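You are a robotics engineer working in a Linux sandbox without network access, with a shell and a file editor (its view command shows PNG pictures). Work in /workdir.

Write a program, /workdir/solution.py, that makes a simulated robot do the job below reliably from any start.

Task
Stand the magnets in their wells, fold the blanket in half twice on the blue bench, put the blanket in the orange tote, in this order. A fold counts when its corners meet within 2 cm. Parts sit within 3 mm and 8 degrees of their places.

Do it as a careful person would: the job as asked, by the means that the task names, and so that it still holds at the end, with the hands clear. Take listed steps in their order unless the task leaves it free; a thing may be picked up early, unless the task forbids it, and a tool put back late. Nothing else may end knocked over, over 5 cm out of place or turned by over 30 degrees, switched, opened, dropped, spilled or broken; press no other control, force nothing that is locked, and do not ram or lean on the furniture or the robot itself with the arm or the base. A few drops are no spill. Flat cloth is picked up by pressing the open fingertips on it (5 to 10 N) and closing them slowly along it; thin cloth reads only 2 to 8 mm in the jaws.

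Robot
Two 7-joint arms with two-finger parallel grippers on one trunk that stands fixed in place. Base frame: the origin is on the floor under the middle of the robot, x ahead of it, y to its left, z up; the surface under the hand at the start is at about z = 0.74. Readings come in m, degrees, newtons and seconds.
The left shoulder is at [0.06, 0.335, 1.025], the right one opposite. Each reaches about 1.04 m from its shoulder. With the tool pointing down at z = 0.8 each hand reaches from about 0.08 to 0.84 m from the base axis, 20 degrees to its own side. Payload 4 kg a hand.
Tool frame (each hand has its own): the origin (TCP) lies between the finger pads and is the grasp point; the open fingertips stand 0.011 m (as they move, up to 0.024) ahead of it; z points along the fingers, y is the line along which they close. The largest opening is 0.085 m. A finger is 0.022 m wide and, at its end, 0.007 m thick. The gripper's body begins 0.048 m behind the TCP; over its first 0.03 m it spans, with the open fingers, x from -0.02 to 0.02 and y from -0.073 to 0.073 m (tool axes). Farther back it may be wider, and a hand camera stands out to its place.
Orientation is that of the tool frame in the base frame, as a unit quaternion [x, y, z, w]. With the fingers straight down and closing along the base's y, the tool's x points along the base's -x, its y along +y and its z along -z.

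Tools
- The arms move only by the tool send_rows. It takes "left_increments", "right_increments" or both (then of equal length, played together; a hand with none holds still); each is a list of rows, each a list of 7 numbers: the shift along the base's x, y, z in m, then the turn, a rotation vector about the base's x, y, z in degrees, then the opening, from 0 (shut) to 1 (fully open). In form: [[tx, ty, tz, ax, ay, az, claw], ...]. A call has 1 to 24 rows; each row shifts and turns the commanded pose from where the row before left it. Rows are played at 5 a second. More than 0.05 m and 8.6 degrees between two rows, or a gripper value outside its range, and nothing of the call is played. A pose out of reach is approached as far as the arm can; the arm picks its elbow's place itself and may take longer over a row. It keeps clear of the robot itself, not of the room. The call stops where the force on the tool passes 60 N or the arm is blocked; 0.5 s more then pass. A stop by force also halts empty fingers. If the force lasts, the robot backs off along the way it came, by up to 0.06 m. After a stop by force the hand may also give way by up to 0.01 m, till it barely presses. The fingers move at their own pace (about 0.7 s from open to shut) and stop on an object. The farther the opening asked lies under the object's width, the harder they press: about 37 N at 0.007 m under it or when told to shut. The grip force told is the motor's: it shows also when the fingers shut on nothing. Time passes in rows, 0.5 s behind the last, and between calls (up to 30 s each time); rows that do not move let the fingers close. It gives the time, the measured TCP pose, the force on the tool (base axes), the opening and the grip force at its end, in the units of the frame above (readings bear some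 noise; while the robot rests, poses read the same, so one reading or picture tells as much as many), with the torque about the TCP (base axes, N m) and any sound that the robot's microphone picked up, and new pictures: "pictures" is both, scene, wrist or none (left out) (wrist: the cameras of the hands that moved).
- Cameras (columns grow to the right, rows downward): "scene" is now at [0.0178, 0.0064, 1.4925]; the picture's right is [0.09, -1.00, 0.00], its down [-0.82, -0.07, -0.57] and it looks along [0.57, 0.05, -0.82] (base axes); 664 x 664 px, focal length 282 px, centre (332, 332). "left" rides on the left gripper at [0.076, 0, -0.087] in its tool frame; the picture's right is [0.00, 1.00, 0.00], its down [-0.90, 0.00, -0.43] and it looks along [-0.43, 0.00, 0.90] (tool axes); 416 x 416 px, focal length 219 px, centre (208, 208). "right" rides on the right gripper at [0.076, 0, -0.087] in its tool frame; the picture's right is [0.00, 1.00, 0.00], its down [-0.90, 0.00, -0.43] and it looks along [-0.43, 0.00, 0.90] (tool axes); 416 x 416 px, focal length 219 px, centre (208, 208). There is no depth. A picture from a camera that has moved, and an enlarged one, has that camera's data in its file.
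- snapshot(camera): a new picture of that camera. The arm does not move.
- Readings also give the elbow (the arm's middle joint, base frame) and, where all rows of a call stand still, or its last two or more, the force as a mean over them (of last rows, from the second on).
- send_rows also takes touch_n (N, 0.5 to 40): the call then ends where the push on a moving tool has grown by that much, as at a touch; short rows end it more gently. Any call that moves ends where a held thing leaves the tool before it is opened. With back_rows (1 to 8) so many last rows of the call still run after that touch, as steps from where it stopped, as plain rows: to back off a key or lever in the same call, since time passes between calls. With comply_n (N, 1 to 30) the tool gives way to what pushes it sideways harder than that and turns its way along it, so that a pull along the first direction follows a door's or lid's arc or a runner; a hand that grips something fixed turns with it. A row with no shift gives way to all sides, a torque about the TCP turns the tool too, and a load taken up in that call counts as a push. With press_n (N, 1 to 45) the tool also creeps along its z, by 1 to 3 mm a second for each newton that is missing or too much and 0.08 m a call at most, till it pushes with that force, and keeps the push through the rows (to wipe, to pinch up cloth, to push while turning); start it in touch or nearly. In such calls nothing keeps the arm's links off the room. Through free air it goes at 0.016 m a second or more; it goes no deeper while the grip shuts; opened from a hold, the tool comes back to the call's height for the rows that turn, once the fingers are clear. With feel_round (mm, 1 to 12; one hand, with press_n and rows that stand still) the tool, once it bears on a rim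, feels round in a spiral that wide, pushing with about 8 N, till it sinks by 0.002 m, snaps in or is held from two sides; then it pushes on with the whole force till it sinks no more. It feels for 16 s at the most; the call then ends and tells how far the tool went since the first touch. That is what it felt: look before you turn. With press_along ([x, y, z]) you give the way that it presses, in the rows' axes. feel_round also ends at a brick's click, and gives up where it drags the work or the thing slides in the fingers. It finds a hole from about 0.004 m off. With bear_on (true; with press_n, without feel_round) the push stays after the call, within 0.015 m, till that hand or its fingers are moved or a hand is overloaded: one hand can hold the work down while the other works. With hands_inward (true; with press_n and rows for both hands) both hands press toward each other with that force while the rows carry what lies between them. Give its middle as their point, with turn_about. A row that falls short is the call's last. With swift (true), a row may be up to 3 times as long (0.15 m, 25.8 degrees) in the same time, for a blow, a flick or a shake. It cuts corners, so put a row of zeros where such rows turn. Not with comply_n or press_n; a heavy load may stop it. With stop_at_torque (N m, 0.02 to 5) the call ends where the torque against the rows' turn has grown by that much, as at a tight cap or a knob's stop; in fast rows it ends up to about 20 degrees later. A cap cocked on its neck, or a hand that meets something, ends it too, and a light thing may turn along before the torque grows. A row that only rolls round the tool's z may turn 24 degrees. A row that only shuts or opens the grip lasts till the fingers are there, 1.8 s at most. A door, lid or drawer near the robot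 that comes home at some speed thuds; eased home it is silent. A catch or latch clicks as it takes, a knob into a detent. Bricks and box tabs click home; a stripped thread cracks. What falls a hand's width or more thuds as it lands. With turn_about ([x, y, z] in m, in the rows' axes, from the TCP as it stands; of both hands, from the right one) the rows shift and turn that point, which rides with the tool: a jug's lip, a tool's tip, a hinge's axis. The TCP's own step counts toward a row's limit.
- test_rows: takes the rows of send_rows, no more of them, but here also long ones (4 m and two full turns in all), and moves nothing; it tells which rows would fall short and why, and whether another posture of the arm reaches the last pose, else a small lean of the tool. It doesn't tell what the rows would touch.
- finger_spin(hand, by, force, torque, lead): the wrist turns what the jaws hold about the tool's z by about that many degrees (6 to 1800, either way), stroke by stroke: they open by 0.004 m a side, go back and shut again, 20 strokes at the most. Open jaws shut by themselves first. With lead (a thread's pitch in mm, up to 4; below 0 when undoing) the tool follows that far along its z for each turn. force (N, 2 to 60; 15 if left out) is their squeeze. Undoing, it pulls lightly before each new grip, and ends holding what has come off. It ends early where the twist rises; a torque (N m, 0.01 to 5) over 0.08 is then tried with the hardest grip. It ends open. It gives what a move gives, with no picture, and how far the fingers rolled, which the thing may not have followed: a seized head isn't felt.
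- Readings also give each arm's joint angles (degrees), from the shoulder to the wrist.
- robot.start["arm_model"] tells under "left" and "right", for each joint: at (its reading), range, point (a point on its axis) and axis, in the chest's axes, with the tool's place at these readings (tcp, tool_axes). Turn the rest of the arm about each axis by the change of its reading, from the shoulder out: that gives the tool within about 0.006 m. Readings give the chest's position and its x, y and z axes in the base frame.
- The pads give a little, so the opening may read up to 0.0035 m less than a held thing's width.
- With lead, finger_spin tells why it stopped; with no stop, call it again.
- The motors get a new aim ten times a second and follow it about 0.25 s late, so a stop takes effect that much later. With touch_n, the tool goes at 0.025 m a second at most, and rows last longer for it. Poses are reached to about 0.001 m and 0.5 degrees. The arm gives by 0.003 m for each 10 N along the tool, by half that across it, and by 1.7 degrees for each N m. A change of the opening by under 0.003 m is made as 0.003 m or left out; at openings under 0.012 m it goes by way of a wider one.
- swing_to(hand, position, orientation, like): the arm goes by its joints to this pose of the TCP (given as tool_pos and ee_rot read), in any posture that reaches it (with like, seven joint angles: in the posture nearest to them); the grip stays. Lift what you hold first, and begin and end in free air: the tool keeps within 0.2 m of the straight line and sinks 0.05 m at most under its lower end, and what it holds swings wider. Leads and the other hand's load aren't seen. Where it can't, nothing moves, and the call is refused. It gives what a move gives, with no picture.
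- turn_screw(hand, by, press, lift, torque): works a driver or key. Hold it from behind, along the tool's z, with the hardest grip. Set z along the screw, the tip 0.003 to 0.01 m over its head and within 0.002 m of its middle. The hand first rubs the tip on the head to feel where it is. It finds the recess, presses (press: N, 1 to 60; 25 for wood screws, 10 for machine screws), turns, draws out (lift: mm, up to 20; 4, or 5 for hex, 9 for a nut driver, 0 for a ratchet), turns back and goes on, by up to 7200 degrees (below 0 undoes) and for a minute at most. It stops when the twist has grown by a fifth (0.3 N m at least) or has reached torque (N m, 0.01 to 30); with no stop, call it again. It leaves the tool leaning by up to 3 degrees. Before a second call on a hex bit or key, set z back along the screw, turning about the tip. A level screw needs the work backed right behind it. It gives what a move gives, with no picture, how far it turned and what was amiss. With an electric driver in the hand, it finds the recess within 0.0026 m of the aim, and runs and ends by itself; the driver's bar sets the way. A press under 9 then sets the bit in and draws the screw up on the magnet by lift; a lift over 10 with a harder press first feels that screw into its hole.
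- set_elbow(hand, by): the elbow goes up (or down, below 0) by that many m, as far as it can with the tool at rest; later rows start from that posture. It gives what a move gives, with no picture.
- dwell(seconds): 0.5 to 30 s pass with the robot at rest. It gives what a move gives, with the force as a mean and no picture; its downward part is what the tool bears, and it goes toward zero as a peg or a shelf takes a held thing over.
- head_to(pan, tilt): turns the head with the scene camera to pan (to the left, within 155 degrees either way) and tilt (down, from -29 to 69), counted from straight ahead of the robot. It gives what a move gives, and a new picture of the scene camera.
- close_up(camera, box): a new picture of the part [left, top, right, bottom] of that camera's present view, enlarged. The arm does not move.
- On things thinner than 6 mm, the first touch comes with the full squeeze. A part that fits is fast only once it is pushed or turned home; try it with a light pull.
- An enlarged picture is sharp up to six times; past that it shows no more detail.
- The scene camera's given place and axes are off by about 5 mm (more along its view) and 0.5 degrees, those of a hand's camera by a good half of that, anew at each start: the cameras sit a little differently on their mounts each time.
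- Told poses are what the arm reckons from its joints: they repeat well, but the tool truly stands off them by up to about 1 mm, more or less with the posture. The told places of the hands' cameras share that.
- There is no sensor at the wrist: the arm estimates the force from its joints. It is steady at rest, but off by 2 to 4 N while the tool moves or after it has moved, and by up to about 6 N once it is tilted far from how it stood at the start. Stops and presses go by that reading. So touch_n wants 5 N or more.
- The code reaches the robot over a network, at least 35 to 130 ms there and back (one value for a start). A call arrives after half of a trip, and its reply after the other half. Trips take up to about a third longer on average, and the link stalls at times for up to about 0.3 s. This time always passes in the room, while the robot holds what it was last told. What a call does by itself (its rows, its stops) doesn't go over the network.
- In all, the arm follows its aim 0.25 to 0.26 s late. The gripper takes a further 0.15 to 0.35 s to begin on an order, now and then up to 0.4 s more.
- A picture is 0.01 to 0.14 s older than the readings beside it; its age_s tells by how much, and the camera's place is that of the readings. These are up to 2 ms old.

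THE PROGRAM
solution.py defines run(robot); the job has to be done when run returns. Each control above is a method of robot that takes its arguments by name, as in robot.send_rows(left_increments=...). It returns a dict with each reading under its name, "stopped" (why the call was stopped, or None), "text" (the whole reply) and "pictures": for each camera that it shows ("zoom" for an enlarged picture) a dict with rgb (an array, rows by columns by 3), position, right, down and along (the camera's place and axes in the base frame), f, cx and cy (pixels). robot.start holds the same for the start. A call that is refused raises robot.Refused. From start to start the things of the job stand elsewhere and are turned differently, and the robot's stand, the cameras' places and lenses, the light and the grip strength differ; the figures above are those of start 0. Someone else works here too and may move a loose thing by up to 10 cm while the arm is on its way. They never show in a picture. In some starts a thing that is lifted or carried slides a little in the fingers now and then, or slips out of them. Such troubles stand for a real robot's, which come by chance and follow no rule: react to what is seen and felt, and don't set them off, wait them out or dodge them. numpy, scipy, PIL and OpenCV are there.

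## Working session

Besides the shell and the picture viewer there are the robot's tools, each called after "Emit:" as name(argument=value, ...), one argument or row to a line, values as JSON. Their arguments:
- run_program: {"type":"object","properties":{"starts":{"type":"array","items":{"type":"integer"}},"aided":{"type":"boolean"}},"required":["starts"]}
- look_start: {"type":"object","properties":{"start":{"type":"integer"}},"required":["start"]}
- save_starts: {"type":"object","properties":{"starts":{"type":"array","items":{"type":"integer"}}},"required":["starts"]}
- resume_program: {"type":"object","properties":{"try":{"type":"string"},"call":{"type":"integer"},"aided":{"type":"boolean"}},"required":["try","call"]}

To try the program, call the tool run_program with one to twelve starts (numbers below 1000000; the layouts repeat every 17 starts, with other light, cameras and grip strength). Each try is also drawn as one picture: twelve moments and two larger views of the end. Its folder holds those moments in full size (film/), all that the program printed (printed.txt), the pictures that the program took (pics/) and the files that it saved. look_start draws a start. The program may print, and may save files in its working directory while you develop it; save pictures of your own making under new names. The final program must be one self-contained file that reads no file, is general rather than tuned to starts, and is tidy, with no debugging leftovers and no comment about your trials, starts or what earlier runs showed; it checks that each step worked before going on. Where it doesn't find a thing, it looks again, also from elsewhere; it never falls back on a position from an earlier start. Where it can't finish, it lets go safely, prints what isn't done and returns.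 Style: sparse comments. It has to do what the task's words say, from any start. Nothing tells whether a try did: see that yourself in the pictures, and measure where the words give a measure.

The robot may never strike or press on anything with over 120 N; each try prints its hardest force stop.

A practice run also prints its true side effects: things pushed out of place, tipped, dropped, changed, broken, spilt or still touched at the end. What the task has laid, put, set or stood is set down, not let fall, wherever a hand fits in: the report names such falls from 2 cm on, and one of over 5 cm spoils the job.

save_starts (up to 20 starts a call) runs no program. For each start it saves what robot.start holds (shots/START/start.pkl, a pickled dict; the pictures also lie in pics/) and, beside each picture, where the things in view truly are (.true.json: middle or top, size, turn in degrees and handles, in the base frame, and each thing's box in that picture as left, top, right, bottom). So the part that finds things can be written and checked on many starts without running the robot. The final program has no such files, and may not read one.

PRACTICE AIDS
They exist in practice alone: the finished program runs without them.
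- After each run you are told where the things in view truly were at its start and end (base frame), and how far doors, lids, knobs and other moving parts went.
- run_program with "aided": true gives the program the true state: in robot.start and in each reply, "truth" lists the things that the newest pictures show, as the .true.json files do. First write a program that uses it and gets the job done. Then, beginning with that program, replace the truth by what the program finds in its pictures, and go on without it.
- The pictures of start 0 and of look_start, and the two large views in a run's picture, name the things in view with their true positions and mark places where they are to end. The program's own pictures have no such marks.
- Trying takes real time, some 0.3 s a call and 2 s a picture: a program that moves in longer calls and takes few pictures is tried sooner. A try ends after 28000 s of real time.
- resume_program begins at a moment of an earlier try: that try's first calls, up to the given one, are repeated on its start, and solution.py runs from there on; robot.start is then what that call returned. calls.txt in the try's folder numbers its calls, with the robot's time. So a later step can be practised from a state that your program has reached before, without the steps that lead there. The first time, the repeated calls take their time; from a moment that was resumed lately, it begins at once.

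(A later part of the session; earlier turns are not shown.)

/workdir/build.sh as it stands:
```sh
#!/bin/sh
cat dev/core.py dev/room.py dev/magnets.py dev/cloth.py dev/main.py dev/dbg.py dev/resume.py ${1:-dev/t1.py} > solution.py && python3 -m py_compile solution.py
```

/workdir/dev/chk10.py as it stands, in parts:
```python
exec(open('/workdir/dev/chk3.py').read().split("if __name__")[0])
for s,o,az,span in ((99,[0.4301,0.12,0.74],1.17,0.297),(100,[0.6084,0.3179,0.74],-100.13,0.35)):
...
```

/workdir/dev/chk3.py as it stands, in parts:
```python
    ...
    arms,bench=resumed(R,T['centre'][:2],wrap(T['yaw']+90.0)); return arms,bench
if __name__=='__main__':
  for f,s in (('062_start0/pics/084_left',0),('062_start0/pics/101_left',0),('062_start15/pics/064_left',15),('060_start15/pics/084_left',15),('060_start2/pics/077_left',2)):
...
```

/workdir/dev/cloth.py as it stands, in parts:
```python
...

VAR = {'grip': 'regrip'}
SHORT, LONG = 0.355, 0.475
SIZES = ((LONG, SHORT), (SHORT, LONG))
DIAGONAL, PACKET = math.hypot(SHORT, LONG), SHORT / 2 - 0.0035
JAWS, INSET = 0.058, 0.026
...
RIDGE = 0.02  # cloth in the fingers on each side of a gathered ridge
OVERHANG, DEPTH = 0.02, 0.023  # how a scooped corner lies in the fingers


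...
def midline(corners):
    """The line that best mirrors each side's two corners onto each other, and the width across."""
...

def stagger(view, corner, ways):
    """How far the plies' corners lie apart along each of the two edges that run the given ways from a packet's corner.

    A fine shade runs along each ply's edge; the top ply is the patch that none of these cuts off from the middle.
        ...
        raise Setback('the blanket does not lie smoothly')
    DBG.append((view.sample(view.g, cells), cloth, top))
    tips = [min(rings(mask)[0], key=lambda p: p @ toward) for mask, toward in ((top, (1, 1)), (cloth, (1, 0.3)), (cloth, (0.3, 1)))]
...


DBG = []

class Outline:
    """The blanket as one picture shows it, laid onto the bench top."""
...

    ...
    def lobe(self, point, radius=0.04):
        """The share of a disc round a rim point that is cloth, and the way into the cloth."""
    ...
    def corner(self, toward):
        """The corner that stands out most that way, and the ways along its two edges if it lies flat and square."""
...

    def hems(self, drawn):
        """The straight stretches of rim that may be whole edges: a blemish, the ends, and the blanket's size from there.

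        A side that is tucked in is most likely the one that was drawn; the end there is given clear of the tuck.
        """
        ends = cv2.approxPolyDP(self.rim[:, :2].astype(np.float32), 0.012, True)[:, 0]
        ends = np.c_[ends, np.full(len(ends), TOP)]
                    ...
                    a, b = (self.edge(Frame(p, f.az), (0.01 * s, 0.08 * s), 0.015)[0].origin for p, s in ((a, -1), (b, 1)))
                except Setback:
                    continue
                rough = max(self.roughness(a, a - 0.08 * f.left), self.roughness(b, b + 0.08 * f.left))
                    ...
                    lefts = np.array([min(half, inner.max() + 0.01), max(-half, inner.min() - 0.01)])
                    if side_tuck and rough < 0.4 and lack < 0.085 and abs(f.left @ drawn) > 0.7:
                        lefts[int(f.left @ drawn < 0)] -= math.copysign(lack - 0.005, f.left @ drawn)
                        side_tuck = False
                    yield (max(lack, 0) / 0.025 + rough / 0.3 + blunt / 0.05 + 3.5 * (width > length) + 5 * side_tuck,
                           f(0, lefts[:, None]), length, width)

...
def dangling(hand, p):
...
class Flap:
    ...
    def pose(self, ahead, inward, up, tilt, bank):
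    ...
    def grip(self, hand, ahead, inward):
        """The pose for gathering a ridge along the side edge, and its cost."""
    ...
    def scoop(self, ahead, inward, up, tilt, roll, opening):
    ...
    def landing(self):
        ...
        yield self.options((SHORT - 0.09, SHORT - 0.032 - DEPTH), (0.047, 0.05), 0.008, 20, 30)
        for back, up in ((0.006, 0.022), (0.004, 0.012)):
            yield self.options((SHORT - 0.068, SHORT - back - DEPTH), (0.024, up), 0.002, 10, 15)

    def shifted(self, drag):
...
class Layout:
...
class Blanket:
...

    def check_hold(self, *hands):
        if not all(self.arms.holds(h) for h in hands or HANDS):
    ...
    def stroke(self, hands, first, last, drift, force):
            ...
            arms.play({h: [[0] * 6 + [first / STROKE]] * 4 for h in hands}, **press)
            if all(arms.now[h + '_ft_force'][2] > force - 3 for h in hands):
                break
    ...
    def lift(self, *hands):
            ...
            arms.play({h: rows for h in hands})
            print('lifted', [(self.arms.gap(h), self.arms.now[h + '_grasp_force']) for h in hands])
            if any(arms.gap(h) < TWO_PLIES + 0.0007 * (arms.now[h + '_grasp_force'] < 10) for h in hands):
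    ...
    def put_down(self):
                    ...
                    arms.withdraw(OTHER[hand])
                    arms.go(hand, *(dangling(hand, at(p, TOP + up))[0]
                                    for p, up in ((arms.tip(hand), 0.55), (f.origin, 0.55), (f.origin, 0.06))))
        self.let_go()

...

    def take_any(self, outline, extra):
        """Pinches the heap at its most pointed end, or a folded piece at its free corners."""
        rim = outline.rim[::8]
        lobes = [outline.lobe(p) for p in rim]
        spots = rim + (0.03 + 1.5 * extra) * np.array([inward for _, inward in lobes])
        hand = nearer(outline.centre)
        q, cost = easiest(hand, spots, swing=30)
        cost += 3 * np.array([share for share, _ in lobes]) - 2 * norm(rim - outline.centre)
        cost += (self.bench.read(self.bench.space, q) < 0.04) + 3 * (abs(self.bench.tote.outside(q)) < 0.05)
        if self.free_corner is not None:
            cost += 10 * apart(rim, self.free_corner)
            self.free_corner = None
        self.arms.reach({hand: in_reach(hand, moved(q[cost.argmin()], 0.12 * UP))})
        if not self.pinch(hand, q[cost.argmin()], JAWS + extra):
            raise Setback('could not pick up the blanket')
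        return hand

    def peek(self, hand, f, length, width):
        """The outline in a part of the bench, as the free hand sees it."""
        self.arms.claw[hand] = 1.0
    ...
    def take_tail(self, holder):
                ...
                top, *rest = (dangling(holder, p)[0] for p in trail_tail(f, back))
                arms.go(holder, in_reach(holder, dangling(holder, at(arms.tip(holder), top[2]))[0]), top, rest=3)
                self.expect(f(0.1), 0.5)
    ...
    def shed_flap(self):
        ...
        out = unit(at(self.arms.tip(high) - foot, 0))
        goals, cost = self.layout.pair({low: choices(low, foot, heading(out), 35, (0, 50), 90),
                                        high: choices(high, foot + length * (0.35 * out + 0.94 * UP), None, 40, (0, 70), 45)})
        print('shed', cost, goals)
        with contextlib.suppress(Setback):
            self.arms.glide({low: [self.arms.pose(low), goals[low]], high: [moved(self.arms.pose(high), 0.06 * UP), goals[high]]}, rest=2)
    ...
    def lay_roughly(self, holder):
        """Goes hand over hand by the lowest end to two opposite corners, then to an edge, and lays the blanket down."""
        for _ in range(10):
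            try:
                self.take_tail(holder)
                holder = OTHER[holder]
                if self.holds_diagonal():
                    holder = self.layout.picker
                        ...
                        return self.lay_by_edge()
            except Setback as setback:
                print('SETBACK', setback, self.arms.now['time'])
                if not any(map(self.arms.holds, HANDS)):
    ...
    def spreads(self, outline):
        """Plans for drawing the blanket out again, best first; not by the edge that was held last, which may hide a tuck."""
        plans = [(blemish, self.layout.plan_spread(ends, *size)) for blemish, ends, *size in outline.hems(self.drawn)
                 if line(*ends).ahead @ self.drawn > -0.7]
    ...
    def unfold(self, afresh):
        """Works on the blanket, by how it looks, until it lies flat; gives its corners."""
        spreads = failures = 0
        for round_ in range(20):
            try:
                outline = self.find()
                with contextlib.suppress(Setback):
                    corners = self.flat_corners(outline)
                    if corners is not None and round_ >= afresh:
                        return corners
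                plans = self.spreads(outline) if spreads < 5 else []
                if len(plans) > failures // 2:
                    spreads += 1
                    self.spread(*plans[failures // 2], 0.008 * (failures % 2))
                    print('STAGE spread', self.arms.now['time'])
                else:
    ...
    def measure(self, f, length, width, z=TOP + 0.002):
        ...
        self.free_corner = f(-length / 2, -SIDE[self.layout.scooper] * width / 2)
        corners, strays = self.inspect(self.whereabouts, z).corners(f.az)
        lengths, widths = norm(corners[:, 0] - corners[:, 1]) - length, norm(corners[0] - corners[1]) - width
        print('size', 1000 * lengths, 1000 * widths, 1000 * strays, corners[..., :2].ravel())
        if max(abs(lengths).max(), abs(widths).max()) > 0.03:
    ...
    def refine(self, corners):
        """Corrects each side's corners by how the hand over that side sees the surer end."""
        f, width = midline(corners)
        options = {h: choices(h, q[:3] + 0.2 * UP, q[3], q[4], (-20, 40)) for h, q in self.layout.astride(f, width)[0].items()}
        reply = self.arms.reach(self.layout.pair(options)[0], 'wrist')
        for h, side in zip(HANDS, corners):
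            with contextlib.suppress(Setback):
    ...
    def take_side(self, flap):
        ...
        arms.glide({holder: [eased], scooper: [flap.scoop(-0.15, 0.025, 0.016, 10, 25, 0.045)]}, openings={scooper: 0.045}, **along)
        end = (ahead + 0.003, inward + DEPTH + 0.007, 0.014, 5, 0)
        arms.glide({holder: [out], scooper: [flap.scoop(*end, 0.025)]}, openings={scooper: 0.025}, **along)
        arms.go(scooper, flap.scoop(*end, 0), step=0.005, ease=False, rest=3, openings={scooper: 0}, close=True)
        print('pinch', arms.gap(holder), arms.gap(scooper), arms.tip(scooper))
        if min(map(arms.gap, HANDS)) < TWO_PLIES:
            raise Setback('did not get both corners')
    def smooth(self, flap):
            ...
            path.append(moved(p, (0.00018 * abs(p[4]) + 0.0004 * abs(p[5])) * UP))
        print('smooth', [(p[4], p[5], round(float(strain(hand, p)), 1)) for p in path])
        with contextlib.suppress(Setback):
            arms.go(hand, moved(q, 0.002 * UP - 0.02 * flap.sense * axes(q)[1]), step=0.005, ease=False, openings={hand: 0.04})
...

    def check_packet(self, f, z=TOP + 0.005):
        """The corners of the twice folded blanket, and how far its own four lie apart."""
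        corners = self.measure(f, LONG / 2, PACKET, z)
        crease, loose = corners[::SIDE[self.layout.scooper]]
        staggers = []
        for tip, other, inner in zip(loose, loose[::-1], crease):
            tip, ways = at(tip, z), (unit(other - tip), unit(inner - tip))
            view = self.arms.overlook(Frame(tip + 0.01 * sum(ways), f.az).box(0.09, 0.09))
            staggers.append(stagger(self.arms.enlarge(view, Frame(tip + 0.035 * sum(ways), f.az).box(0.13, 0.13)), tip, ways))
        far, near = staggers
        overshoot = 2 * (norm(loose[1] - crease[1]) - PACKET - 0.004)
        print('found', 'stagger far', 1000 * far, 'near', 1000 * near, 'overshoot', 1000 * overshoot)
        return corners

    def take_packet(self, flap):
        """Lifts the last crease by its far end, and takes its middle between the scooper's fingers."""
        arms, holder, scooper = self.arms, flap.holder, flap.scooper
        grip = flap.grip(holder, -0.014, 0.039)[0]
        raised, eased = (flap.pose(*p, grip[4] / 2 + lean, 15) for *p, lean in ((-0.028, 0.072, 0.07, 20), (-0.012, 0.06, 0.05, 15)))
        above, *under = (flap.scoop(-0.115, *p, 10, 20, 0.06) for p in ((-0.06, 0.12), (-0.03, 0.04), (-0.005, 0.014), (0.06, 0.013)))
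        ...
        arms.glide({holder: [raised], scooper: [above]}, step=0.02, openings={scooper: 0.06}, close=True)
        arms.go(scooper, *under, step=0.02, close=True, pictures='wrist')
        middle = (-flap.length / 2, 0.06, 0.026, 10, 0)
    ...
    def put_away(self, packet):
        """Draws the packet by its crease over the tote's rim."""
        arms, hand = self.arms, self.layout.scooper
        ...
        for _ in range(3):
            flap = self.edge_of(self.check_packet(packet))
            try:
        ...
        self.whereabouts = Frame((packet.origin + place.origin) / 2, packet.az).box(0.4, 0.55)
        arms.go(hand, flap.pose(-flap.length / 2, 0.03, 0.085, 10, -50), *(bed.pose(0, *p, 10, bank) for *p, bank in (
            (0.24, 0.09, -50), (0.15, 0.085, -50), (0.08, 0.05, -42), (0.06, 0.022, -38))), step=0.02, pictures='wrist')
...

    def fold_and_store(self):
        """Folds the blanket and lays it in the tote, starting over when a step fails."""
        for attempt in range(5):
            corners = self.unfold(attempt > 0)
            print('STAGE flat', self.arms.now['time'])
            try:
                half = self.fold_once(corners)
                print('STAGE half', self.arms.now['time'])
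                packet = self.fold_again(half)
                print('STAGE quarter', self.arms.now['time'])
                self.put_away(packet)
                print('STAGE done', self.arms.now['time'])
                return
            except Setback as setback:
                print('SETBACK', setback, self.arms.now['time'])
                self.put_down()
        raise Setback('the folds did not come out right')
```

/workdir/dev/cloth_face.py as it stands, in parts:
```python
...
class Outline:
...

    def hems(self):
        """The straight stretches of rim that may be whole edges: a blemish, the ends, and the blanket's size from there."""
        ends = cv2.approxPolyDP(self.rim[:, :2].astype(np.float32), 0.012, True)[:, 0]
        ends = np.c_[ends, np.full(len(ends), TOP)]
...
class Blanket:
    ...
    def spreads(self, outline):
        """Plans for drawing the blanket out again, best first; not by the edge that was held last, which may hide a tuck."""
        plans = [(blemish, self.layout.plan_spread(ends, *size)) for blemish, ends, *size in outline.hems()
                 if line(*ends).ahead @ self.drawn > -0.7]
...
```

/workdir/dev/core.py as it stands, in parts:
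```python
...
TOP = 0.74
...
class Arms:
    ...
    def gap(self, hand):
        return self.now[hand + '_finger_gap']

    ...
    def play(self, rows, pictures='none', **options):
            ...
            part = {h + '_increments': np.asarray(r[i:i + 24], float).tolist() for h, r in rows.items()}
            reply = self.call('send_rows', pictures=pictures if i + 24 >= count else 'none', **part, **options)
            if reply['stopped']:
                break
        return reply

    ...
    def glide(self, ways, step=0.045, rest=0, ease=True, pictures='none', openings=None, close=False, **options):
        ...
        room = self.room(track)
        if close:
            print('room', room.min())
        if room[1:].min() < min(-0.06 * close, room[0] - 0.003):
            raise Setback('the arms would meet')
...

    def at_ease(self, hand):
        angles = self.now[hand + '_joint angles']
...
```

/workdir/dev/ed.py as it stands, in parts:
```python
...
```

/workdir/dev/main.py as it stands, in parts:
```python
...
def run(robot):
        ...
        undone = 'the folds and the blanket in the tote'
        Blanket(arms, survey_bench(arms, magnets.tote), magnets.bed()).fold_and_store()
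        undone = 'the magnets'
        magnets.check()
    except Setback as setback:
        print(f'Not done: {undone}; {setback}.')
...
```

```bash
cd /workdir && cp dev/cloth.py dev/cloth_v092.py && cp dev/core.py dev/core_v092.py && cat > /tmp/e.py <<'EOF'
exec(open('dev/ed.py').read())
e=Ed('dev/core.py')
e.rep("""            reply = self.call('send_rows', pictures=pictures if i + 24 >= count else 'none', **part, **options)
            if reply['stopped']:
                break
""","""            aims = {h: self.now[h + '_tool_pos'] + np.sum(part[h + '_increments'], 0)[:3] for h in rows}
            reply = self.call('send_rows', pictures=pictures if i + 24 >= count else 'none', **part, **options)
            if reply['stopped'] or any(norm(reply[h + '_tool_pos'] - aim) > 0.02 for h, aim in aims.items()):
                break
""")
e.rep("""        if close:
            print('room', room.min())
        if room[1:].min() < min(-0.06 * close, room[0] - 0.003):""","""        if room[1:].min() < min(-0.06 if close else -0.02, room[0] - 0.003):""")
e.rep("""    def at_ease(self, hand):""","""    def travel(self, hand, *points, **options):
        \"\"\"Goes through free air; by the joints if rows do not get there.\"\"\"
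        try:
            self.go(hand, *points, **options)
        except Setback:
            self.swing(hand, points[-1])

    def at_ease(self, hand):""")
e.save()

e=Ed('dev/cloth.py')
e.rep("VAR = {'grip': 'regrip'}\n","")
e.rep("OVERHANG, DEPTH = 0.02, 0.023  # how a scooped corner lies in the fingers\n",
"""OVERHANG, DEPTH = 0.013, 0.023  # how a scooped corner lies in the fingers
SKEW = 0.7  # of the first crease: sets the upper ply aside by what it gains as the inner ply of the second fold
MEET = 0.02
STRICT, PATIENCE = 1500, 3000  # s, until a near miss will do, and until no new attempt is begun
""")
e.rep('''def stagger(view, corner, ways):
    """How far the plies' corners lie apart along each of the two edges that run the given ways from a packet's corner.
''','''def ply_tips(view, corner, ways):
    """The corners of the top ply and of those that stand out most, along the two edges that run from a packet's corner.
''')
e.between("    DBG.append((view.sample","class Outline:","""    return ticks[[min(rings(mask)[0], key=lambda p: p @ toward)[::-1]
                  for mask, toward in ((top, (1, 1)), (cloth, (1, 0.3)), (cloth, (0.3, 1)))]]


""")
e.rep('''    def hems(self, drawn):
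        """The straight stretches of rim that may be whole edges: a blemish, the ends, and the blanket's size from there.

        A side that is tucked in is most likely the one that was drawn; the end there is given clear of the tuck.
        """
''','''    def hems(self):
        """The straight stretches of rim that may be whole edges: a blemish, the ends, and the blanket's size from there."""
''')
e.rep("""                    if side_tuck and rough < 0.4 and lack < 0.085 and abs(f.left @ drawn) > 0.7:
                        lefts[int(f.left @ drawn < 0)] -= math.copysign(lack - 0.005, f.left @ drawn)
                        side_tuck = False
""","")
e.rep("outline.hems(self.drawn)","outline.hems()")
e.rep("""        for back, up in ((0.006, 0.022), (0.004, 0.012)):
            yield self.options((SHORT - 0.068, SHORT - back - DEPTH), (0.024, up), 0.002, 10, 15)""",
"""        for back, up in ((0.008, 0.022), (0.006, 0.012)):
            yield self.options((SHORT - 0.063, SHORT - back - DEPTH), (0.024, up), 0.002, 10, 15)""")
e.rep("""                    arms.go(hand, *(dangling(hand, at(p, TOP + up))[0]
                                    for p, up in ((arms.tip(hand), 0.55), (f.origin, 0.55), (f.origin, 0.06))))
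""","""                    arms.travel(hand, *(in_reach(hand, dangling(hand, at(p, TOP + 0.55))[0]) for p in (arms.tip(hand), f.origin)))
                    arms.go(hand, dangling(hand, f(0, 0, 0.06))[0])
""")
e.rep("arms.go(holder, in_reach(holder, dangling(holder, at(arms.tip(holder), top[2]))[0]), top, rest=3)",
      "arms.travel(holder, in_reach(holder, dangling(holder, at(arms.tip(holder), top[2]))[0]), top, rest=3)")
e.between("    def take_any(self, outline, extra):","    def peek(",'''    def take_any(self, outline, extra):
        """Pinches the heap at its most pointed end, or the upper plies of a folded piece near its free corners."""
        rim, folded = outline.rim[::8], self.free_corner is not None
        lobes = [outline.lobe(p) for p in rim]
        spots = rim + (0.06 if folded else 0.03 + 1.5 * extra) * np.array([inward for _, inward in lobes])
        hand = nearer(outline.centre)
        q, cost = easiest(hand, spots, swing=30)
        cost += 3 * np.array([share for share, _ in lobes]) - 2 * norm(rim - outline.centre)
        cost += (self.bench.read(self.bench.space, q) < 0.04) + 3 * (abs(self.bench.tote.outside(q)) < 0.05)
        if folded:
            cost += 10 * apart(rim, self.free_corner)
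        q = moved(q[cost.argmin()], FLOOR * (self.bench.tote.outside(outline.centre) < 0) * UP)
        self.arms.reach({hand: in_reach(hand, moved(q, 0.12 * UP))})
        if not self.pinch(hand, q, (0.034 if folded else JAWS) + extra):
            raise Setback('could not pick up the blanket')
        self.free_corner = None
        return hand

''')
e.rep("""        goals, cost = self.layout.pair({low: choices(low, foot, heading(out), 35, (0, 50), 90),
                                        high: choices(high, foot + length * (0.35 * out + 0.94 * UP), None, 40, (0, 70), 45)})
        print('shed', cost, goals)
""","""        goals = self.layout.pair({low: choices(low, foot, heading(out), 35, (0, 50), 90),
                                  high: choices(high, foot + length * (0.35 * out + 0.94 * UP), None, 40, (0, 70), 45)})[0]
""")
e.rep("""        for _ in range(10):
            try:
                self.take_tail(holder)""","""        for _ in range(10):
            if self.late():
                break
            try:
                self.take_tail(holder)""")
e.rep("""    def check_hold(self, *hands):""","""    def late(self):
        return self.arms.now['time'] > PATIENCE

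    def check_hold(self, *hands):""")
e.rep("""        spreads = failures = 0
        for round_ in range(20):
            try:
                outline = self.find()
                with contextlib.suppress(Setback):
                    corners = self.flat_corners(outline)
                    if corners is not None and round_ >= afresh:
                        return corners
                plans = self.spreads(outline) if spreads < 5 else []
""","""        spreads = failures = 0
        while failures < 12:
            try:
                outline = self.find()
                with contextlib.suppress(Setback):
                    corners = self.flat_corners(outline)
                    if corners is not None and not afresh:
                        return corners
                if self.late():
                    break
                afresh = False
                plans = self.spreads(outline) if spreads < 5 else []
""")
e.rep("""                    spreads += 1
                    self.spread(""","""                    spreads, self.free_corner = spreads + 1, None
                    self.spread(""")
e.rep("""        corners, strays = self.inspect(self.whereabouts, z).corners(f.az)
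        lengths""","""        corners = self.inspect(self.whereabouts, z).corners(f.az)[0]
        lengths""")
e.rep("print('size', 1000 * lengths, 1000 * widths, 1000 * strays, corners[..., :2].ravel())","print('size', 1000 * lengths, 1000 * widths, corners[..., :2].ravel())")
e.rep("""        f, width = midline(corners)
        grips = self.layout.astride(f, width)[0]
""","""        f, width = midline(corners)
        f = f.shifted(-0.001).turned(-SIDE[self.layout.scooper] * SKEW)
        grips = self.layout.astride(f, width)[0]
""")
e.rep("end = (ahead + 0.003,","end = (ahead + 0.006,")
e.rep("        print('smooth', [(p[4], p[5], round(float(strain(hand, p)), 1)) for p in path])\n","")
e.between("    def check_packet(self","    def take_packet(",'''    def check_packet(self, f, z=TOP + 0.005):
        """The corners of the twice folded blanket, and how far its own four lie apart."""
        corners = self.measure(f, LONG / 2, PACKET, z)
        crease, loose = corners[::SIDE[self.layout.scooper]]
        tips = []
        for tip, other, inner in zip(loose, loose[::-1], crease):
            tip, ways = at(tip, z), (unit(other - tip), unit(inner - tip))
            view = self.arms.overlook(Frame(tip + 0.01 * sum(ways), f.az).box(0.09, 0.09))
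            tips.append(ply_tips(self.arms.enlarge(view, Frame(tip + 0.035 * sum(ways), f.az).box(0.13, 0.13)), tip, ways))
        far, near = (norm(t - t[:, None]).max() for t in tips)
        # The bottom ply may lie hidden, but with the top ply it makes up the blanket's width.
        hidden = 2 * (norm(loose[1] - crease[1]) - PACKET) - (tips[1][0, 1] - tips[1][:, 1].min())
        print('found', 'stagger far %.1f near %.1f hidden %.1f' % (1000 * far, 1000 * near, 1000 * hidden), (1000 * np.array(tips)).round(1).tolist())
        miss = max(near, hidden - 0.002, far - 0.01)
        if miss > np.interp(self.arms.now['time'], (STRICT, PATIENCE), (MEET - 0.0015, 1.6 * MEET)):
            raise Setback('the corners do not meet')
        return corners, miss

''')
e.between("        arms.go(scooper, *under, step=0.02, close=True, pictures='wrist')","        print('pinch', arms.gap(holder), arms.gap(scooper), arms.tip(scooper))\n        if arms.gap(scooper) < FOUR","""        arms.go(scooper, *under, step=0.02, close=True)
        deep, back = ((-flap.length / 2, *p, 10, 0) for p in ((0.06, 0.026), (0.042, 0.032)))
        slowly = dict(step=0.006, ease=False, close=True)
        arms.glide({holder: [eased], scooper: [flap.scoop(*deep, 0.045)]}, openings={scooper: 0.045}, **slowly)
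        arms.grip([holder], 0.06)
        arms.go(holder, moved(eased, 0.1 * UP), arms.rest_pose(holder), close=True)
        arms.go(scooper, flap.scoop(*back, 0.045), **slowly)  # draws the bottom ply taut again
        arms.go(scooper, flap.scoop(*back, 0), rest=4, openings={scooper: 0}, **slowly)
""")
e.rep("flap = self.edge_of(self.check_packet(packet))","flap = self.edge_of(self.check_packet(packet)[0])")
e.rep('''"""Draws the packet by its crease over the tote's rim."""''','''"""Draws the packet by its crease over the tote's rim; gives how far its corners then lie apart."""''')
e.between("        arms.go(hand, flap.pose(-flap.length / 2, 0.03, 0.085","    def fold_and_store(","""        arms.go(hand, flap.pose(-flap.length / 2, 0.015, 0.085, 10, -50), *(bed.pose(0, *p, 10, bank) for *p, bank in (
            (0.23, 0.09, -50), (0.14, 0.085, -50), (0.068, 0.05, -42), (0.048, 0.022, -38))), step=0.02)
        print('follow', [self.arms.gap(h) for h in HANDS])
        self.check_hold(hand)
        arms.go(hand, bed.pose(0, 0.04, 0.026, 10, -35), step=0.003, ease=False, openings={hand: 0.04})
        arms.go(hand, bed.pose(0, 0.012, 0.05, 10, -30), bed.pose(0, 0, 0.12, 10, -10), step=0.015)
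        return self.check_packet(place, TOP + FLOOR + 0.002)[1]

""")
s=e.s if hasattr(e,'s') else None
e.save()
t=open('dev/cloth.py').read()
t=t[:t.index("    def fold_and_store(")]+'''    def fold_and_store(self):
        """Folds the blanket and lays it in the tote, starting over when a step fails; gives how far its corners lie apart."""
        for attempt in itertools.count():
            corners = self.unfold(attempt > 0)
            print('STAGE flat', self.arms.now['time'])
            try:
                half = self.fold_once(corners)
                print('STAGE half', self.arms.now['time'])
                packet = self.fold_again(half)
                print('STAGE quarter', self.arms.now['time'])
                return self.put_away(packet)
            except Setback:
                print('SETBACK', _tb.format_exc().splitlines()[-1], self.arms.now['time'])
                self.put_down()
                if self.late():
                    raise
'''
t=t.replace("""            except Setback as setback:
                print('SETBACK', setback, self.arms.now['time'])""","""            except Setback:
                print('SETBACK', _tb.format_exc().splitlines()[-1], self.arms.now['time'])""")
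open('dev/cloth.py','w').write(t)
e=Ed('dev/main.py')
e.rep("""        Blanket(arms, survey_bench(arms, magnets.tote), magnets.bed()).fold_and_store()
        undone = 'the magnets'
        magnets.check()
""","""        miss = Blanket(arms, survey_bench(arms, magnets.tote), magnets.bed()).fold_and_store()
        print('STAGE done', arms.now['time'])
        if miss > MEET:
            print(f'Not done: the folds; their corners lie {100 * miss:.1f} cm apart.')
        undone = 'the magnets'
        magnets.check()
""")
e.save()
EOF
python3 /tmp/e.py && grep -n 'as setback' dev/*.py | grep -v _v0 | grep -E 'core|room|magnets|cloth|main'; cat dev/magnets.py; sed -n '1,/^class Bench/p' dev/room.py
```

```text
dev/cloth_cross.py:642:            except Setback as setback:
dev/cloth_cross.py:720:            except Setback as setback:
dev/cloth_cross.py:861:            except Setback as setback:
dev/cloth_cross.py:911:            except Setback as setback:
dev/cloth_cross2.py:642:            except Setback as setback:
dev/cloth_cross2.py:720:            except Setback as setback:
dev/cloth_cross2.py:862:            except Setback as setback:
dev/cloth_cross2.py:912:            except Setback as setback:
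dev/cloth_face.py:626:            except Setback as setback:
dev/cloth_face.py:704:            except Setback as setback:
dev/cloth_face.py:870:            except Setback as setback:
dev/cloth_face.py:911:            except Setback as setback:
dev/cloth_face.py:939:            except Setback as setback:
dev/cloth_roll.py:643:            except Setback as setback:
dev/cloth_roll.py:721:            except Setback as setback:
dev/cloth_roll.py:865:            except Setback as setback:
dev/cloth_roll.py:915:            except Setback as setback:
dev/cloth_v11.py:505:            except Setback as setback:
dev/cloth_v11.py:572:            except Setback as setback:
dev/cloth_v12.py:538:            except Setback as setback:
dev/cloth_v12.py:616:            except Setback as setback:
dev/cloth_v12.py:726:            except Setback as setback:
dev/cloth_v13.py:538:            except Setback as setback:
dev/cloth_v13.py:616:            except Setback as setback:
dev/cloth_v13.py:729:            except Setback as setback:
dev/cloth_v14.py:608:            except Setback as setback:
dev/cloth_v14.py:686:            except Setback as setback:
dev/cloth_v14.py:829:            except Setback as setback:
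dev/cloth_v14.py:876:            except Setback as setback:
dev/magnets.py:230:        except Setback as setback:
dev/magnets_v1.py:208:        except Setback as setback:
dev/main.py:32:    except Setback as setback:


# ---------------------------------------------------------------- the magnets

KNOB, KNOB_LEVEL, WELL, WELL_DEPTH, WELL_LEVEL = 0.011, 0.029, 0.017, 0.01, 0.011
CARRY = 0.047
# Grips on a tipped magnet (across the knob, across the base, lengthwise): place along it, turn, opening.
LYING_GRIPS = [(along, turn + flip, opening) for flip in (0, 180)
               for along, turn, opening in ((0.004, 0, 0.04), (-0.023, 0, 0.046), (-0.008, 90, 0.052))]


def knobs(view, level=KNOB_LEVEL):
    return [p for p in view.patches(view.deep_blue(), TOP + level) if 0.55 * KNOB < p.radius < 1.7 * KNOB]


def wells(view):
    red = view.r - (view.g + view.b) / 2
    floors = (view.r > 1.2 * view.g) & (red > 15) & (red > 0.45 * ndimage.maximum_filter(red, 7))
    return [p for p in view.patches(floors, TOP + WELL_LEVEL) if 0.75 * WELL < p.radius < 1.2 * WELL and p.roundness > 0.75]


def apart(a, b):
    return norm((a - b)[..., :2])


def nearest(patches, point):
    best = min(patches, key=lambda p: apart(p.middle, point), default=None)
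    if best is None or apart(best.middle, point) > 0.02:
        raise Setback('a magnet or a well is not where it was seen')
    return best


def lying_way(knob):
    """The way from the stem to the knob of a magnet that lies on its side."""
    spread = knob.points - knob.middle
    along, across = np.linalg.svd(spread, full_matrices=False)[2][:2]
    return along * np.sign((spread @ along) @ (spread @ across) ** 2)


def gripping(point, az, tilt, foot):
    """The pose in which the fingertips hold the knob of a magnet that stands at a point."""
    q = pose(at(point, TOP + foot + KNOB_LEVEL), az, tilt)
    return moved(q, 0.011 * axes(q)[2])


def peering(point, az, tilt):
    """A pose from which the hand's camera looks steeply down on a point, past the fingers."""
    q = pose(at(point, TOP + 0.075), az, np.minimum(tilt, 30))
    x, _, z = axes(q)
    slant = np.radians(np.clip(0, q[..., 4:5] - 20, q[..., 4:5] + 8))
    return moved(q, at(0.111 * z - 0.076 * x, 0) - 0.15 * np.tan(slant) * way(q[..., 3]))


class Magnets:
    def __init__(self, arms, tote):
        self.arms, self.tote = arms, tote
        self.seats, self.count = [], 1
        self.others, self.divider, self.blocked = [], 0.0, []

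    def loose(self, view):
        """The magnets in view that have not been stood in a well."""
        return [p.middle for p in knobs(view) if self.tote.outside(p.middle) < 0.25
                and all(apart(p.middle, self.tote(*seat)) > 0.02 for seat in self.seats)]

    def survey(self):
        """The loose magnets and the empty wells; the row of wells gets a second look if it is not all accounted for."""
        arms = self.arms
        self.tote, view = survey_tote(arms, self.tote)
        row = self.tote.row(self.tote.end)
        close = arms.enlarge(view, row)
        for last in (False, True):
            seen = [p.middle for p in knobs(close, FLOOR + KNOB_LEVEL)]
            seats = [seat for seat in self.seats if any(apart(p, self.tote(*seat)) < 0.015 for p in seen)]
            empty = [p.middle for p in wells(close) if self.tote.outside(p.middle) < -WELL]
            print('survey', len(seats), len(empty), len(self.loose(view)), [round(1000 * min(apart(p, self.tote(*seat)) for p in seen + [UP])) for seat in self.seats])
            if last or len(seats) == len(self.seats) and len(seats + empty) >= max(self.count, len(seats + self.loose(view))):
                break
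            close = arms.overlook(row)
        self.seats, self.count = seats, max(self.count, len(seats + empty))
        return self.loose(view), empty

    def search(self):
        """Looks for loose magnets all round the tote."""
        for ahead, left in ((0.2, 0), (-0.25, 0), (0, -0.25), (0, 0.3), (0.25, -0.2), (0.25, 0.3)):
            view = self.arms.overlook(Frame(self.tote(ahead, left), self.tote.az).box(0.3, 0.3))
            loose = [p for p in self.loose(view) if self.tote.outside(p) > 0]
            if loose:
                return loose
        return []

    def foot(self, magnet):
        return FLOOR * (self.tote.outside(magnet) < 0)

    def effort(self, hand, q):
        idle = OTHER[hand]
        return (strain(hand, q) + straightness(hand, q) + (wrap(q[..., 3] - outward(hand, q)) / 250) ** 2
                + 5 * (clearance({hand: q, idle: self.arms.rest_pose(idle)}) < 0.08))

    def crowding(self, q, opening):
        """A cost for fingers that come down by a wall or another magnet, or where they were blocked before."""
        tote, (x, y, z) = self.tote, (a[..., None, :] for a in axes(q))
        ahead, side, out, back = np.array(list(itertools.product((-0.011, 0, 0.011), (-1, 1), (0, 0.01), (0, 0.02)))).T[..., None]
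        fingers = q[..., None, :3] + ahead * x + side * (np.asarray(opening)[..., None, None] / 2 + out) * y - back * z
        divider = abs(tote.local(fingers)[0] - self.divider) + np.maximum(tote.outside(fingers), 0)
        room = np.min([abs(tote.outside(fingers)), divider, *(apart(fingers, p) - KNOB for p in self.others)], 0).min(-1)
        tried = sum((apart(q, b) < 0.008) & (abs(wrap(2 * (q[..., 3] - b[3]))) < 50) for b in self.blocked)
        return (np.maximum(0.012 - room, 0) / 0.008) ** 2 + 2 * tried

    def plan(self, magnet, well):
        """The hand, its tilt, and its headings at the magnet and at the well."""
        tote, tilts = self.tote, np.arange(-25, 41, 5)
        picks = gripping(magnet, (tote.az + np.arange(0, 360, 15))[:, None], tilts, 0)
        drops = gripping(well, (tote.az + np.arange(0, 360, 90))[:, None], tilts, FLOOR)
        plans = []
        for h in HANDS:
            pick_cost, drop_cost = (self.effort(h, q) + strain(h, peering(p, q[..., 3], tilts))
                                    for q, p in ((picks, magnet), (drops, well)))
            pick_cost += self.crowding(picks, 0.036)
            drop_cost[1::2] += 0.15
            cost = pick_cost.min(0) + drop_cost.min(0) + (tilts / 45) ** 2
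            i = cost.argmin()
            plans.append((cost[i], h, tilts[i], picks[pick_cost[:, i].argmin(), i, 3], drops[drop_cost[:, i].argmin(), i, 3]))
        print('plan', min(plans))
        return min(plans)[1:]

    def calibrate(self, hand):
        for spot in (self.tote(0.1, 0.25), self.tote(0.05), self.tote(0, 0.2), self.tote(0.3, 0.2)):
            if hand not in self.arms.shift:
                self.arms.view_at(hand, easiest(hand, at(spot, TOP + 0.1) - 0.03 * way(outward(hand, spot)), tilts=(0, 70))[0])

    def carry(self, hand, *points, **options):
        self.arms.go(hand, *points, **options)
        if not self.arms.holds(hand):
            raise Setback('the magnet slipped out')

    def grasp(self, hand, q, width=2 * KNOB):
        """Comes down round the magnet and grips it."""
        arms = self.arms
        arms.go(hand, moved(q, 0.045 * UP), moved(q, 0.028 * UP))
        arms.go(hand, q, step=0.005, ease=False, touch_n=8)
        if arms.tip(hand)[2] > q[2] + 0.011:
            self.blocked.append(q)
            raise Setback('something is in the way of the fingers')
        arms.grip([hand], 0)
        print('miss', q[:3] - arms.tip(hand), arms.gap(hand))
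        if not KNOB < arms.gap(hand) < 1.2 * width:
            raise Setback('missed the magnet')

    def lower(self, hand, q):
        """Comes down toward a pose until the magnet bears on something; gives the height that is left."""
        self.carry(hand, moved(q, -0.008 * UP), step=0.0025, ease=False, touch_n=7)
        return self.arms.tip(hand)[2] - q[2]

    def bring(self, hand, q, up=0.02):
        """Carries the magnet over the tote's rim, and down to just above a pose."""
        here = self.arms.pose(hand)
        z = max(here[2], q[2] + CARRY - FLOOR)
        self.carry(hand, moved(here, (z - here[2]) * UP), moved(q, (z - q[2]) * UP), step=0.035)
        self.carry(hand, moved(q, up * UP), step=0.005, ease=False, touch_n=8)

    def set_upright(self, hand, view, magnet):
        """Lays a tipped magnet out on the tote's floor, where there is room to turn it onto its base."""
        arms, foot = self.arms, self.foot(magnet)
        knob = nearest(knobs(view, foot + KNOB), magnet)
        axis = lying_way(knob)
        along, turns, openings = np.array(LYING_GRIPS).T[..., None, None]
        tilts, ways = np.arange(0, 31, 10)[:, None], self.tote.az + np.arange(0, 360, 15)
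        spots = self.tote(0, 0, FLOOR) + 0.06 * way(ways)
        start = pose(at(knob.middle + along[..., None] * axis, TOP + foot + 0.004), heading(axis) + turns, tilts)
        start[..., 2] += KNOB * np.sin(np.radians(tilts))
        rest = pose(spots + along[..., None] * way(ways), ways + turns, tilts)
        rest[..., 2] = start[..., 2] - foot + FLOOR
        under, over = pose(spots + 0.006 * UP, ways, -25), pose(spots + 0.03 * UP, ways, 55)
        cost = sum(self.effort(hand, q) for q in (start, rest, under, over)) + (tilts / 30) ** 2
        cost += 3 * self.crowding(start, openings) + 80 * openings
        i, j, k = np.unravel_index(cost.argmin(), cost.shape)
        print('upright', cost.min(), i, knob.middle, axis, start[i, j, 0], rest[i, j, k])
        opening = openings[i].item()
        arms.claw[hand] = opening / STROKE
        self.grasp(hand, start[i, j, 0], opening - 0.012)
        self.bring(hand, rest[i, j, k], 0.008)
        self.lower(hand, rest[i, j, k])
        arms.grip([hand], opening)
        arms.rise(hand, z=TOP + 0.06)
        arms.claw[hand] = 0.04 / STROKE
        knob = nearest(knobs(arms.view_from(hand, peering(spots[k], ways[k], 0), rest=2), FLOOR + KNOB), spots[k])
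        axis = lying_way(knob)
        self.grasp(hand, pose(at(knob.middle + 0.002 * axis, under[k, 2]), heading(axis), -25))
        self.carry(hand, moved(arms.pose(hand), 0.022 * UP), moved(over[k], 0.014 * UP))
        self.lower(hand, over[k])
        arms.grip([hand], 0.045)

    def insert(self, hand, q):
        """Lowers the held magnet into a well, trying round the aim if it lands on the rim."""
        self.bring(hand, q, WELL_DEPTH + 0.005)
        for offset in (np.zeros(3), *0.0017 * way(q[3] + np.array([0, 180, 60, 240, 120, 300]))):
            if offset.any():
                self.carry(hand, moved(self.arms.pose(hand), 0.004 * UP), moved(q, offset + (WELL_DEPTH + 0.005) * UP))
            height = self.lower(hand, moved(q, offset))
            print('height', height, q[:3] - self.arms.tip(hand))
            if height < 0.7 * WELL_DEPTH:
                return
        raise Setback('the magnet did not go into its well')

    def move(self, magnet, well):
        """Looks closely at the well and at the magnet, and brings the one into the other."""
        arms, foot = self.arms, self.foot(magnet)
        hand, tilt, pick_az, drop_az = self.plan(magnet, well)
        self.calibrate(hand)
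        arms.reach({hand: moved(peering(well, drop_az, tilt), 0.04 * UP)})
        arms.claw[hand] = (0.031 if foot else 0.036) / STROKE
        grip = None
        try:
            if well is not magnet:
                well = nearest(wells(arms.view_from(hand, peering(well, drop_az, tilt), rest=2)), well).middle
            view = arms.view_from(hand, peering(magnet, pick_az, tilt), rest=2)
            knob = nearest(knobs(view, foot + KNOB_LEVEL), magnet)
            print('knob', knob.middle, knob.radius, knob.roundness, 'well', well)
            if knob.roundness < 0.84:
                return self.set_upright(hand, view, knob.middle)
            q = gripping(knob.middle, pick_az, tilt, foot)
            self.grasp(hand, q)
            grip = arms.pose(hand)
            ahead = (q - grip)[:3] @ way(pick_az)
            if well is magnet:
                grip = pose(self.tote(0, 0, grip[2] - TOP), pick_az, tilt)
                raise Setback('a magnet covers the last well')
            self.insert(hand, gripping(well - ahead * way(drop_az), drop_az, tilt, FLOOR + grip[2] - q[2]))
            self.seats.append(self.tote.local(well))
        except Setback as setback:
            print('setback', setback)
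            if arms.holds(hand):
                grip = pose(self.tote(0, 0, 0.03), *arms.pose(hand)[3:]) if grip is None else grip
                self.bring(hand, grip, 0.012)
                self.lower(hand, moved(grip, -0.015 * UP))
        finally:
            arms.grip([hand], max(0.031, arms.gap(hand)))
            arms.rise(hand, z=TOP + 0.08)

    def stand(self):
        """Stands magnets in the wells until all are full."""
        for _ in range(20):
            loose, empty = self.survey()
            empty = empty or [p for p in loose if self.tote.outside(p) < 0]
            if len(self.seats) >= self.count and not empty:
                return
            loose = loose or self.search()
            if not loose or not empty:
                break
            magnet = min(loose, key=self.tote.outside)
            self.others = [p for p in loose if p is not magnet] + [self.tote(*seat) for seat in self.seats]
            self.divider = self.tote.divider(self.tote.local(empty[0])[0])
            with contextlib.suppress(Setback):
                self.move(magnet, max(empty, key=lambda p: apart(p, magnet)))
        raise Setback('not every well has its magnet')

    def check(self):
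        self.survey()
        if len(self.seats) < self.count:
            raise Setback('a magnet has left its well')

    def bed(self):
        """Where along the tote the middle of its large compartment lies."""
        wells = np.mean(self.seats, 0)[0]
        return (self.tote.divider(wells) - math.copysign(self.tote.length / 2, wells)) / 2


# ---------------------------------------------------------------- the tote and the bench

RIM, FLOOR = 0.032, 0.004


class Tote(Frame):
    """The tote's middle and long axis, as one view shows them."""

    def __init__(self, view, az):
        self.end = 0
        orange = view.orange()
        ring = next(iter(rings(ndimage.binary_dilation(orange, iterations=3))), None)
        if ring is None:
            raise Setback('the tote is not in view')
        ring = cv2.convexHull(np.concatenate(rings(orange & filled(ring, orange))))[:, 0]
        rim = view.ground(ring, TOP + RIM)
        centre, size, turn = cv2.minAreaRect(rim[:, :2].astype(np.float32))
        self.width, self.length = sorted(size)
        if not 0.12 < self.width < self.length < 0.6:
            raise Setback('the tote is not in view')
        turn += 90 * (size[0] < size[1])
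        super().__init__(np.r_[centre, TOP], az + wrap(2 * (turn - az)) / 2)
        fullness = cv2.contourArea(rim[:, :2].astype(np.float32)) / (self.width * self.length)
        self.whole = view.shows(rim, 3).all() and ring[:, 1].max() < 0.81 * len(view.rgb) and fullness > 0.9

    def outside(self, points):
        """How far points lie outside the rim."""
        ahead, left = self.local(points)
        return np.maximum(abs(ahead) - self.length / 2, abs(left) - self.width / 2)

    def row(self, end):
        """Points on the strip across one end of the tote."""
        return self.shifted(end * (self.length / 2 - 0.03), RIM / 2).box(0.05, self.width)

    def divider(self, wells):
        """Where along the tote the wall behind the row of wells stands, given where that is."""
        return 2 * wells - math.copysign(self.length / 2, wells)


def sight_tote(arms):
    """The tote as the scene camera shows it."""
    view = arms.look('scene')
    pan = float(heading(view.axes[2]))
    for turn in (35, -35, 70, -70, 0):
        try:
            return Tote(view, pan)
        except Setback:
            view = arms.look('scene', arms.call('head_to', pan=pan + turn, tilt=50))
    raise Setback('the tote was not found')


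def survey_tote(arms, known):
    """The tote and a view of it from above. The rim by the wells may not show, so a known length counts from the other end."""
    tote = known
    for margin in (0.07, 0.12, 0.18, 0.12):
        view = arms.overlook(tote.shifted(0, RIM).box(known.length + margin, known.width + margin))
        try:
            tote = Tote(view, known.az)
        except Setback:
            arms.reach({})
            tote = sight_tote(arms)
            continue
        print('tote', tote.origin, tote.az, tote.length, tote.width, tote.whole)
        if tote.whole and not known.end:
            tote.end = min((-1, 1), key=lambda end: view.sample(view.r, tote.row(end)).mean())
            return tote, view
        if tote.whole and abs(tote.width - known.width) < 0.01 and tote.length > known.length - 0.06:
            tote.origin = tote(known.end * (known.length - tote.length) / 2)
            tote.length, tote.end = known.length, known.end
            return tote, view
    raise Setback('got no clear view of the tote')


class Bench:
```

```bash
cd /workdir && sed -i "s/        except Setback as setback:\n            print('setback', setback)/X/" dev/magnets.py && python3 - <<'EOF'
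t=open('dev/magnets.py').read()
t=t.replace("        except Setback as setback:\n            print('setback', setback)\n","        except Setback:\n            print('setback', _tb.format_exc().splitlines()[-1])\n")
open('dev/magnets.py','w').write(t)
EOF
cat > dev/fake.py <<'EOF'
exec(open('/workdir/dev/chk3.py').read().split("if __name__")[0])
import traceback as _tb
class Fake:
    class Refused(Exception): pass
    def __init__(s, pics=()):
        s.start = dict(start(2)); s.st = {k: v for k, v in s.start.items() if k != 'pictures'}; s.pics = list(pics); s.n = 0
    def reply(s, want=()):
        r = dict(s.st); r['pictures'] = {}; r['stopped'] = None
        if want:
            p = s.pics.pop(0) if len(s.pics) > 1 else s.pics[0]
            r['pictures'] = {k: load(p) for k in want}
        return r
    def send_rows(s, pictures='none', **k):
        for h in HANDS:
            rows = k.get(h + '_increments')
            if rows is None: continue
            assert 1 <= len(rows) <= 24
            for row in rows:
                assert norm(np.array(row[:3])) <= 0.05 and norm(np.array(row[3:6])) <= 8.6 and 0 <= row[6] <= 1, row
                s.st[h + '_tool_pos'] = (np.array(s.st[h + '_tool_pos']) + row[:3]).tolist()
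                s.st[h + '_ee_rot'] = (Rotation.from_rotvec(row[3:6], degrees=True) * Rotation.from_quat(s.st[h + '_ee_rot'])).as_quat().tolist()
            s.st[h + '_finger_gap'] = max(0.004, row[6] * 0.084); s.st[h + '_grasp_force'] = 30; s.st[h + '_ft_force'] = [0, 0, 8]; n = len(rows)
        s.st['time'] += 0.2 * n + 0.6
        return s.reply(HANDS if pictures != 'none' else ())
    def snapshot(s, camera): return s.reply([camera])
    def close_up(s, camera, box): return s.reply(['zoom'])
    def swing_to(s, hand, position, orientation, like):
        s.st[hand + '_tool_pos'], s.st[hand + '_ee_rot'] = position, orientation; return s.reply()
Arms.at_ease = lambda s, h: True
def make(pics):
    r = Fake(pics); arms, bench = resumed(r, (0.62, -0.065)); arms.gain = {h: np.array([.9966, 1, .9757]) for h in HANDS}
    arms.reach({}); return r, arms, Blanket(arms, bench, 0.0275)
if __name__ == '__main__':
    P = 'runs/092_start53/pics/'
    r, arms, b = make([P + n + '.png' for n in ('122_left', '123_left', '124_zoom', '125_left', '126_zoom')])
    f = Frame(np.array([0.55, 0.223, TOP]), 0.0)
    try: b.check_packet(f)
    except Setback as e: print('setback', e)
    r.pics = [P + n + '.png' for n in ('122_left', '123_left', '124_zoom', '125_left', '126_zoom') * 1 + ('147_right', '147_right', '148_zoom', '149_left', '150_zoom')]
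    arms.now['time'] = r.st['time'] = 3000
    survey_tote = lambda a, t: (t, None)
    print('miss', b.put_away(f))
    r.st['time'] = arms.now['time'] = 10
    r.pics = [P + '147_right.png']
    o = b.find(); print(b.flat_corners(o), b.spreads(o), b.free_corner)
    _p = b.pinch
    b.pinch = lambda h, q, op: (print(h, q, op, b.bench.tote.local(q), strain(h, q)), _p(h, q, op))[1]
    h = b.take_any(o, 0)
    arms.go(h, moved(arms.pose(h), 0.2 * UP)); b.put_down(); print(arms.tip(h))
    c = np.array([[[0.9, 0.48, TOP], [0.425, 0.48, TOP]], [[0.9, 0.125, TOP], [0.425, 0.125, TOP]]])
    b.refine = lambda c: None
    print(b.fold_once(c).origin)
EOF
python3 dev/fake.py 2>&1 | grep -v shift
```

```text
rough [(476.4, 'left', 7.5), (1.4, 'right', 0.0)]
size [-5.093 -1.642] [ 1.76  12.833] [0.66  0.316 0.427 0.312 0.673 0.141 0.437 0.125]
found stagger far 11.7 near 27.6 hidden 8.7 [[[-4.0, 13.0], [-2.0, 1.5], [-4.0, 6.5]], [[10.0, 13.5], [9.0, -3.5], [-1.5, 22.0]]]
setback the corners do not meet
size [-5.093 -1.642] [ 1.76  12.833] [0.66  0.316 0.427 0.312 0.673 0.141 0.437 0.125]
found stagger far 11.7 near 27.6 hidden 8.7 [[[-4.0, 13.0], [-2.0, 1.5], [-4.0, 6.5]], [[10.0, 13.5], [9.0, -3.5], [-1.5, 22.0]]]
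pinch [(0.015811764705882355, 8)]
lifted [(0.004, 30)]
lifted [(0.004, 30)]
pinch 0.059294117647058824 0.004 [0.552 0.175 0.772]
follow [0.059294117647058824, 0.004]
size [ 4.934 -9.021] [-1.746  2.185] [ 0.769  0.025  0.526  0.031  0.766 -0.148  0.537 -0.145]
found stagger far 15.5 near 22.5 hidden -18.1 [[[-1.0, 15.0], [3.0, 0.0], [-2.0, 11.0]], [[12.0, 23.5], [11.5, 1.0], [1.5, 19.0]]]
miss 0.02250555486985382
found 0.0 (0.1814095675945282, 0.24564070999622345)
None [] [0.529 0.022 0.744]
right [ 0.575 -0.015  0.744 31.851 20.     0.   ] 0.034 (-0.045147776431074704, 0.049857753118003244) 0.0
pinch [(0.011858823529411765, 8)]
lifted [(0.004, 30)]
lifted [(0.004, 30)]
[0.66  0.285 0.84 ]
half [0.4, 0.3, 0.1, 0.0, 0.0, 0.6, 0.0, 0.0]
pinch [(0.011858823529411765, 8), (0.011858823529411765, 8)]
lifted [(0.004, 30), (0.004, 30)]
lifted [(0.004, 30), (0.004, 30)]
follow [0.004, 0.004]
follow [0.004, 0.004]
[0.559 0.375 0.74 ]
```

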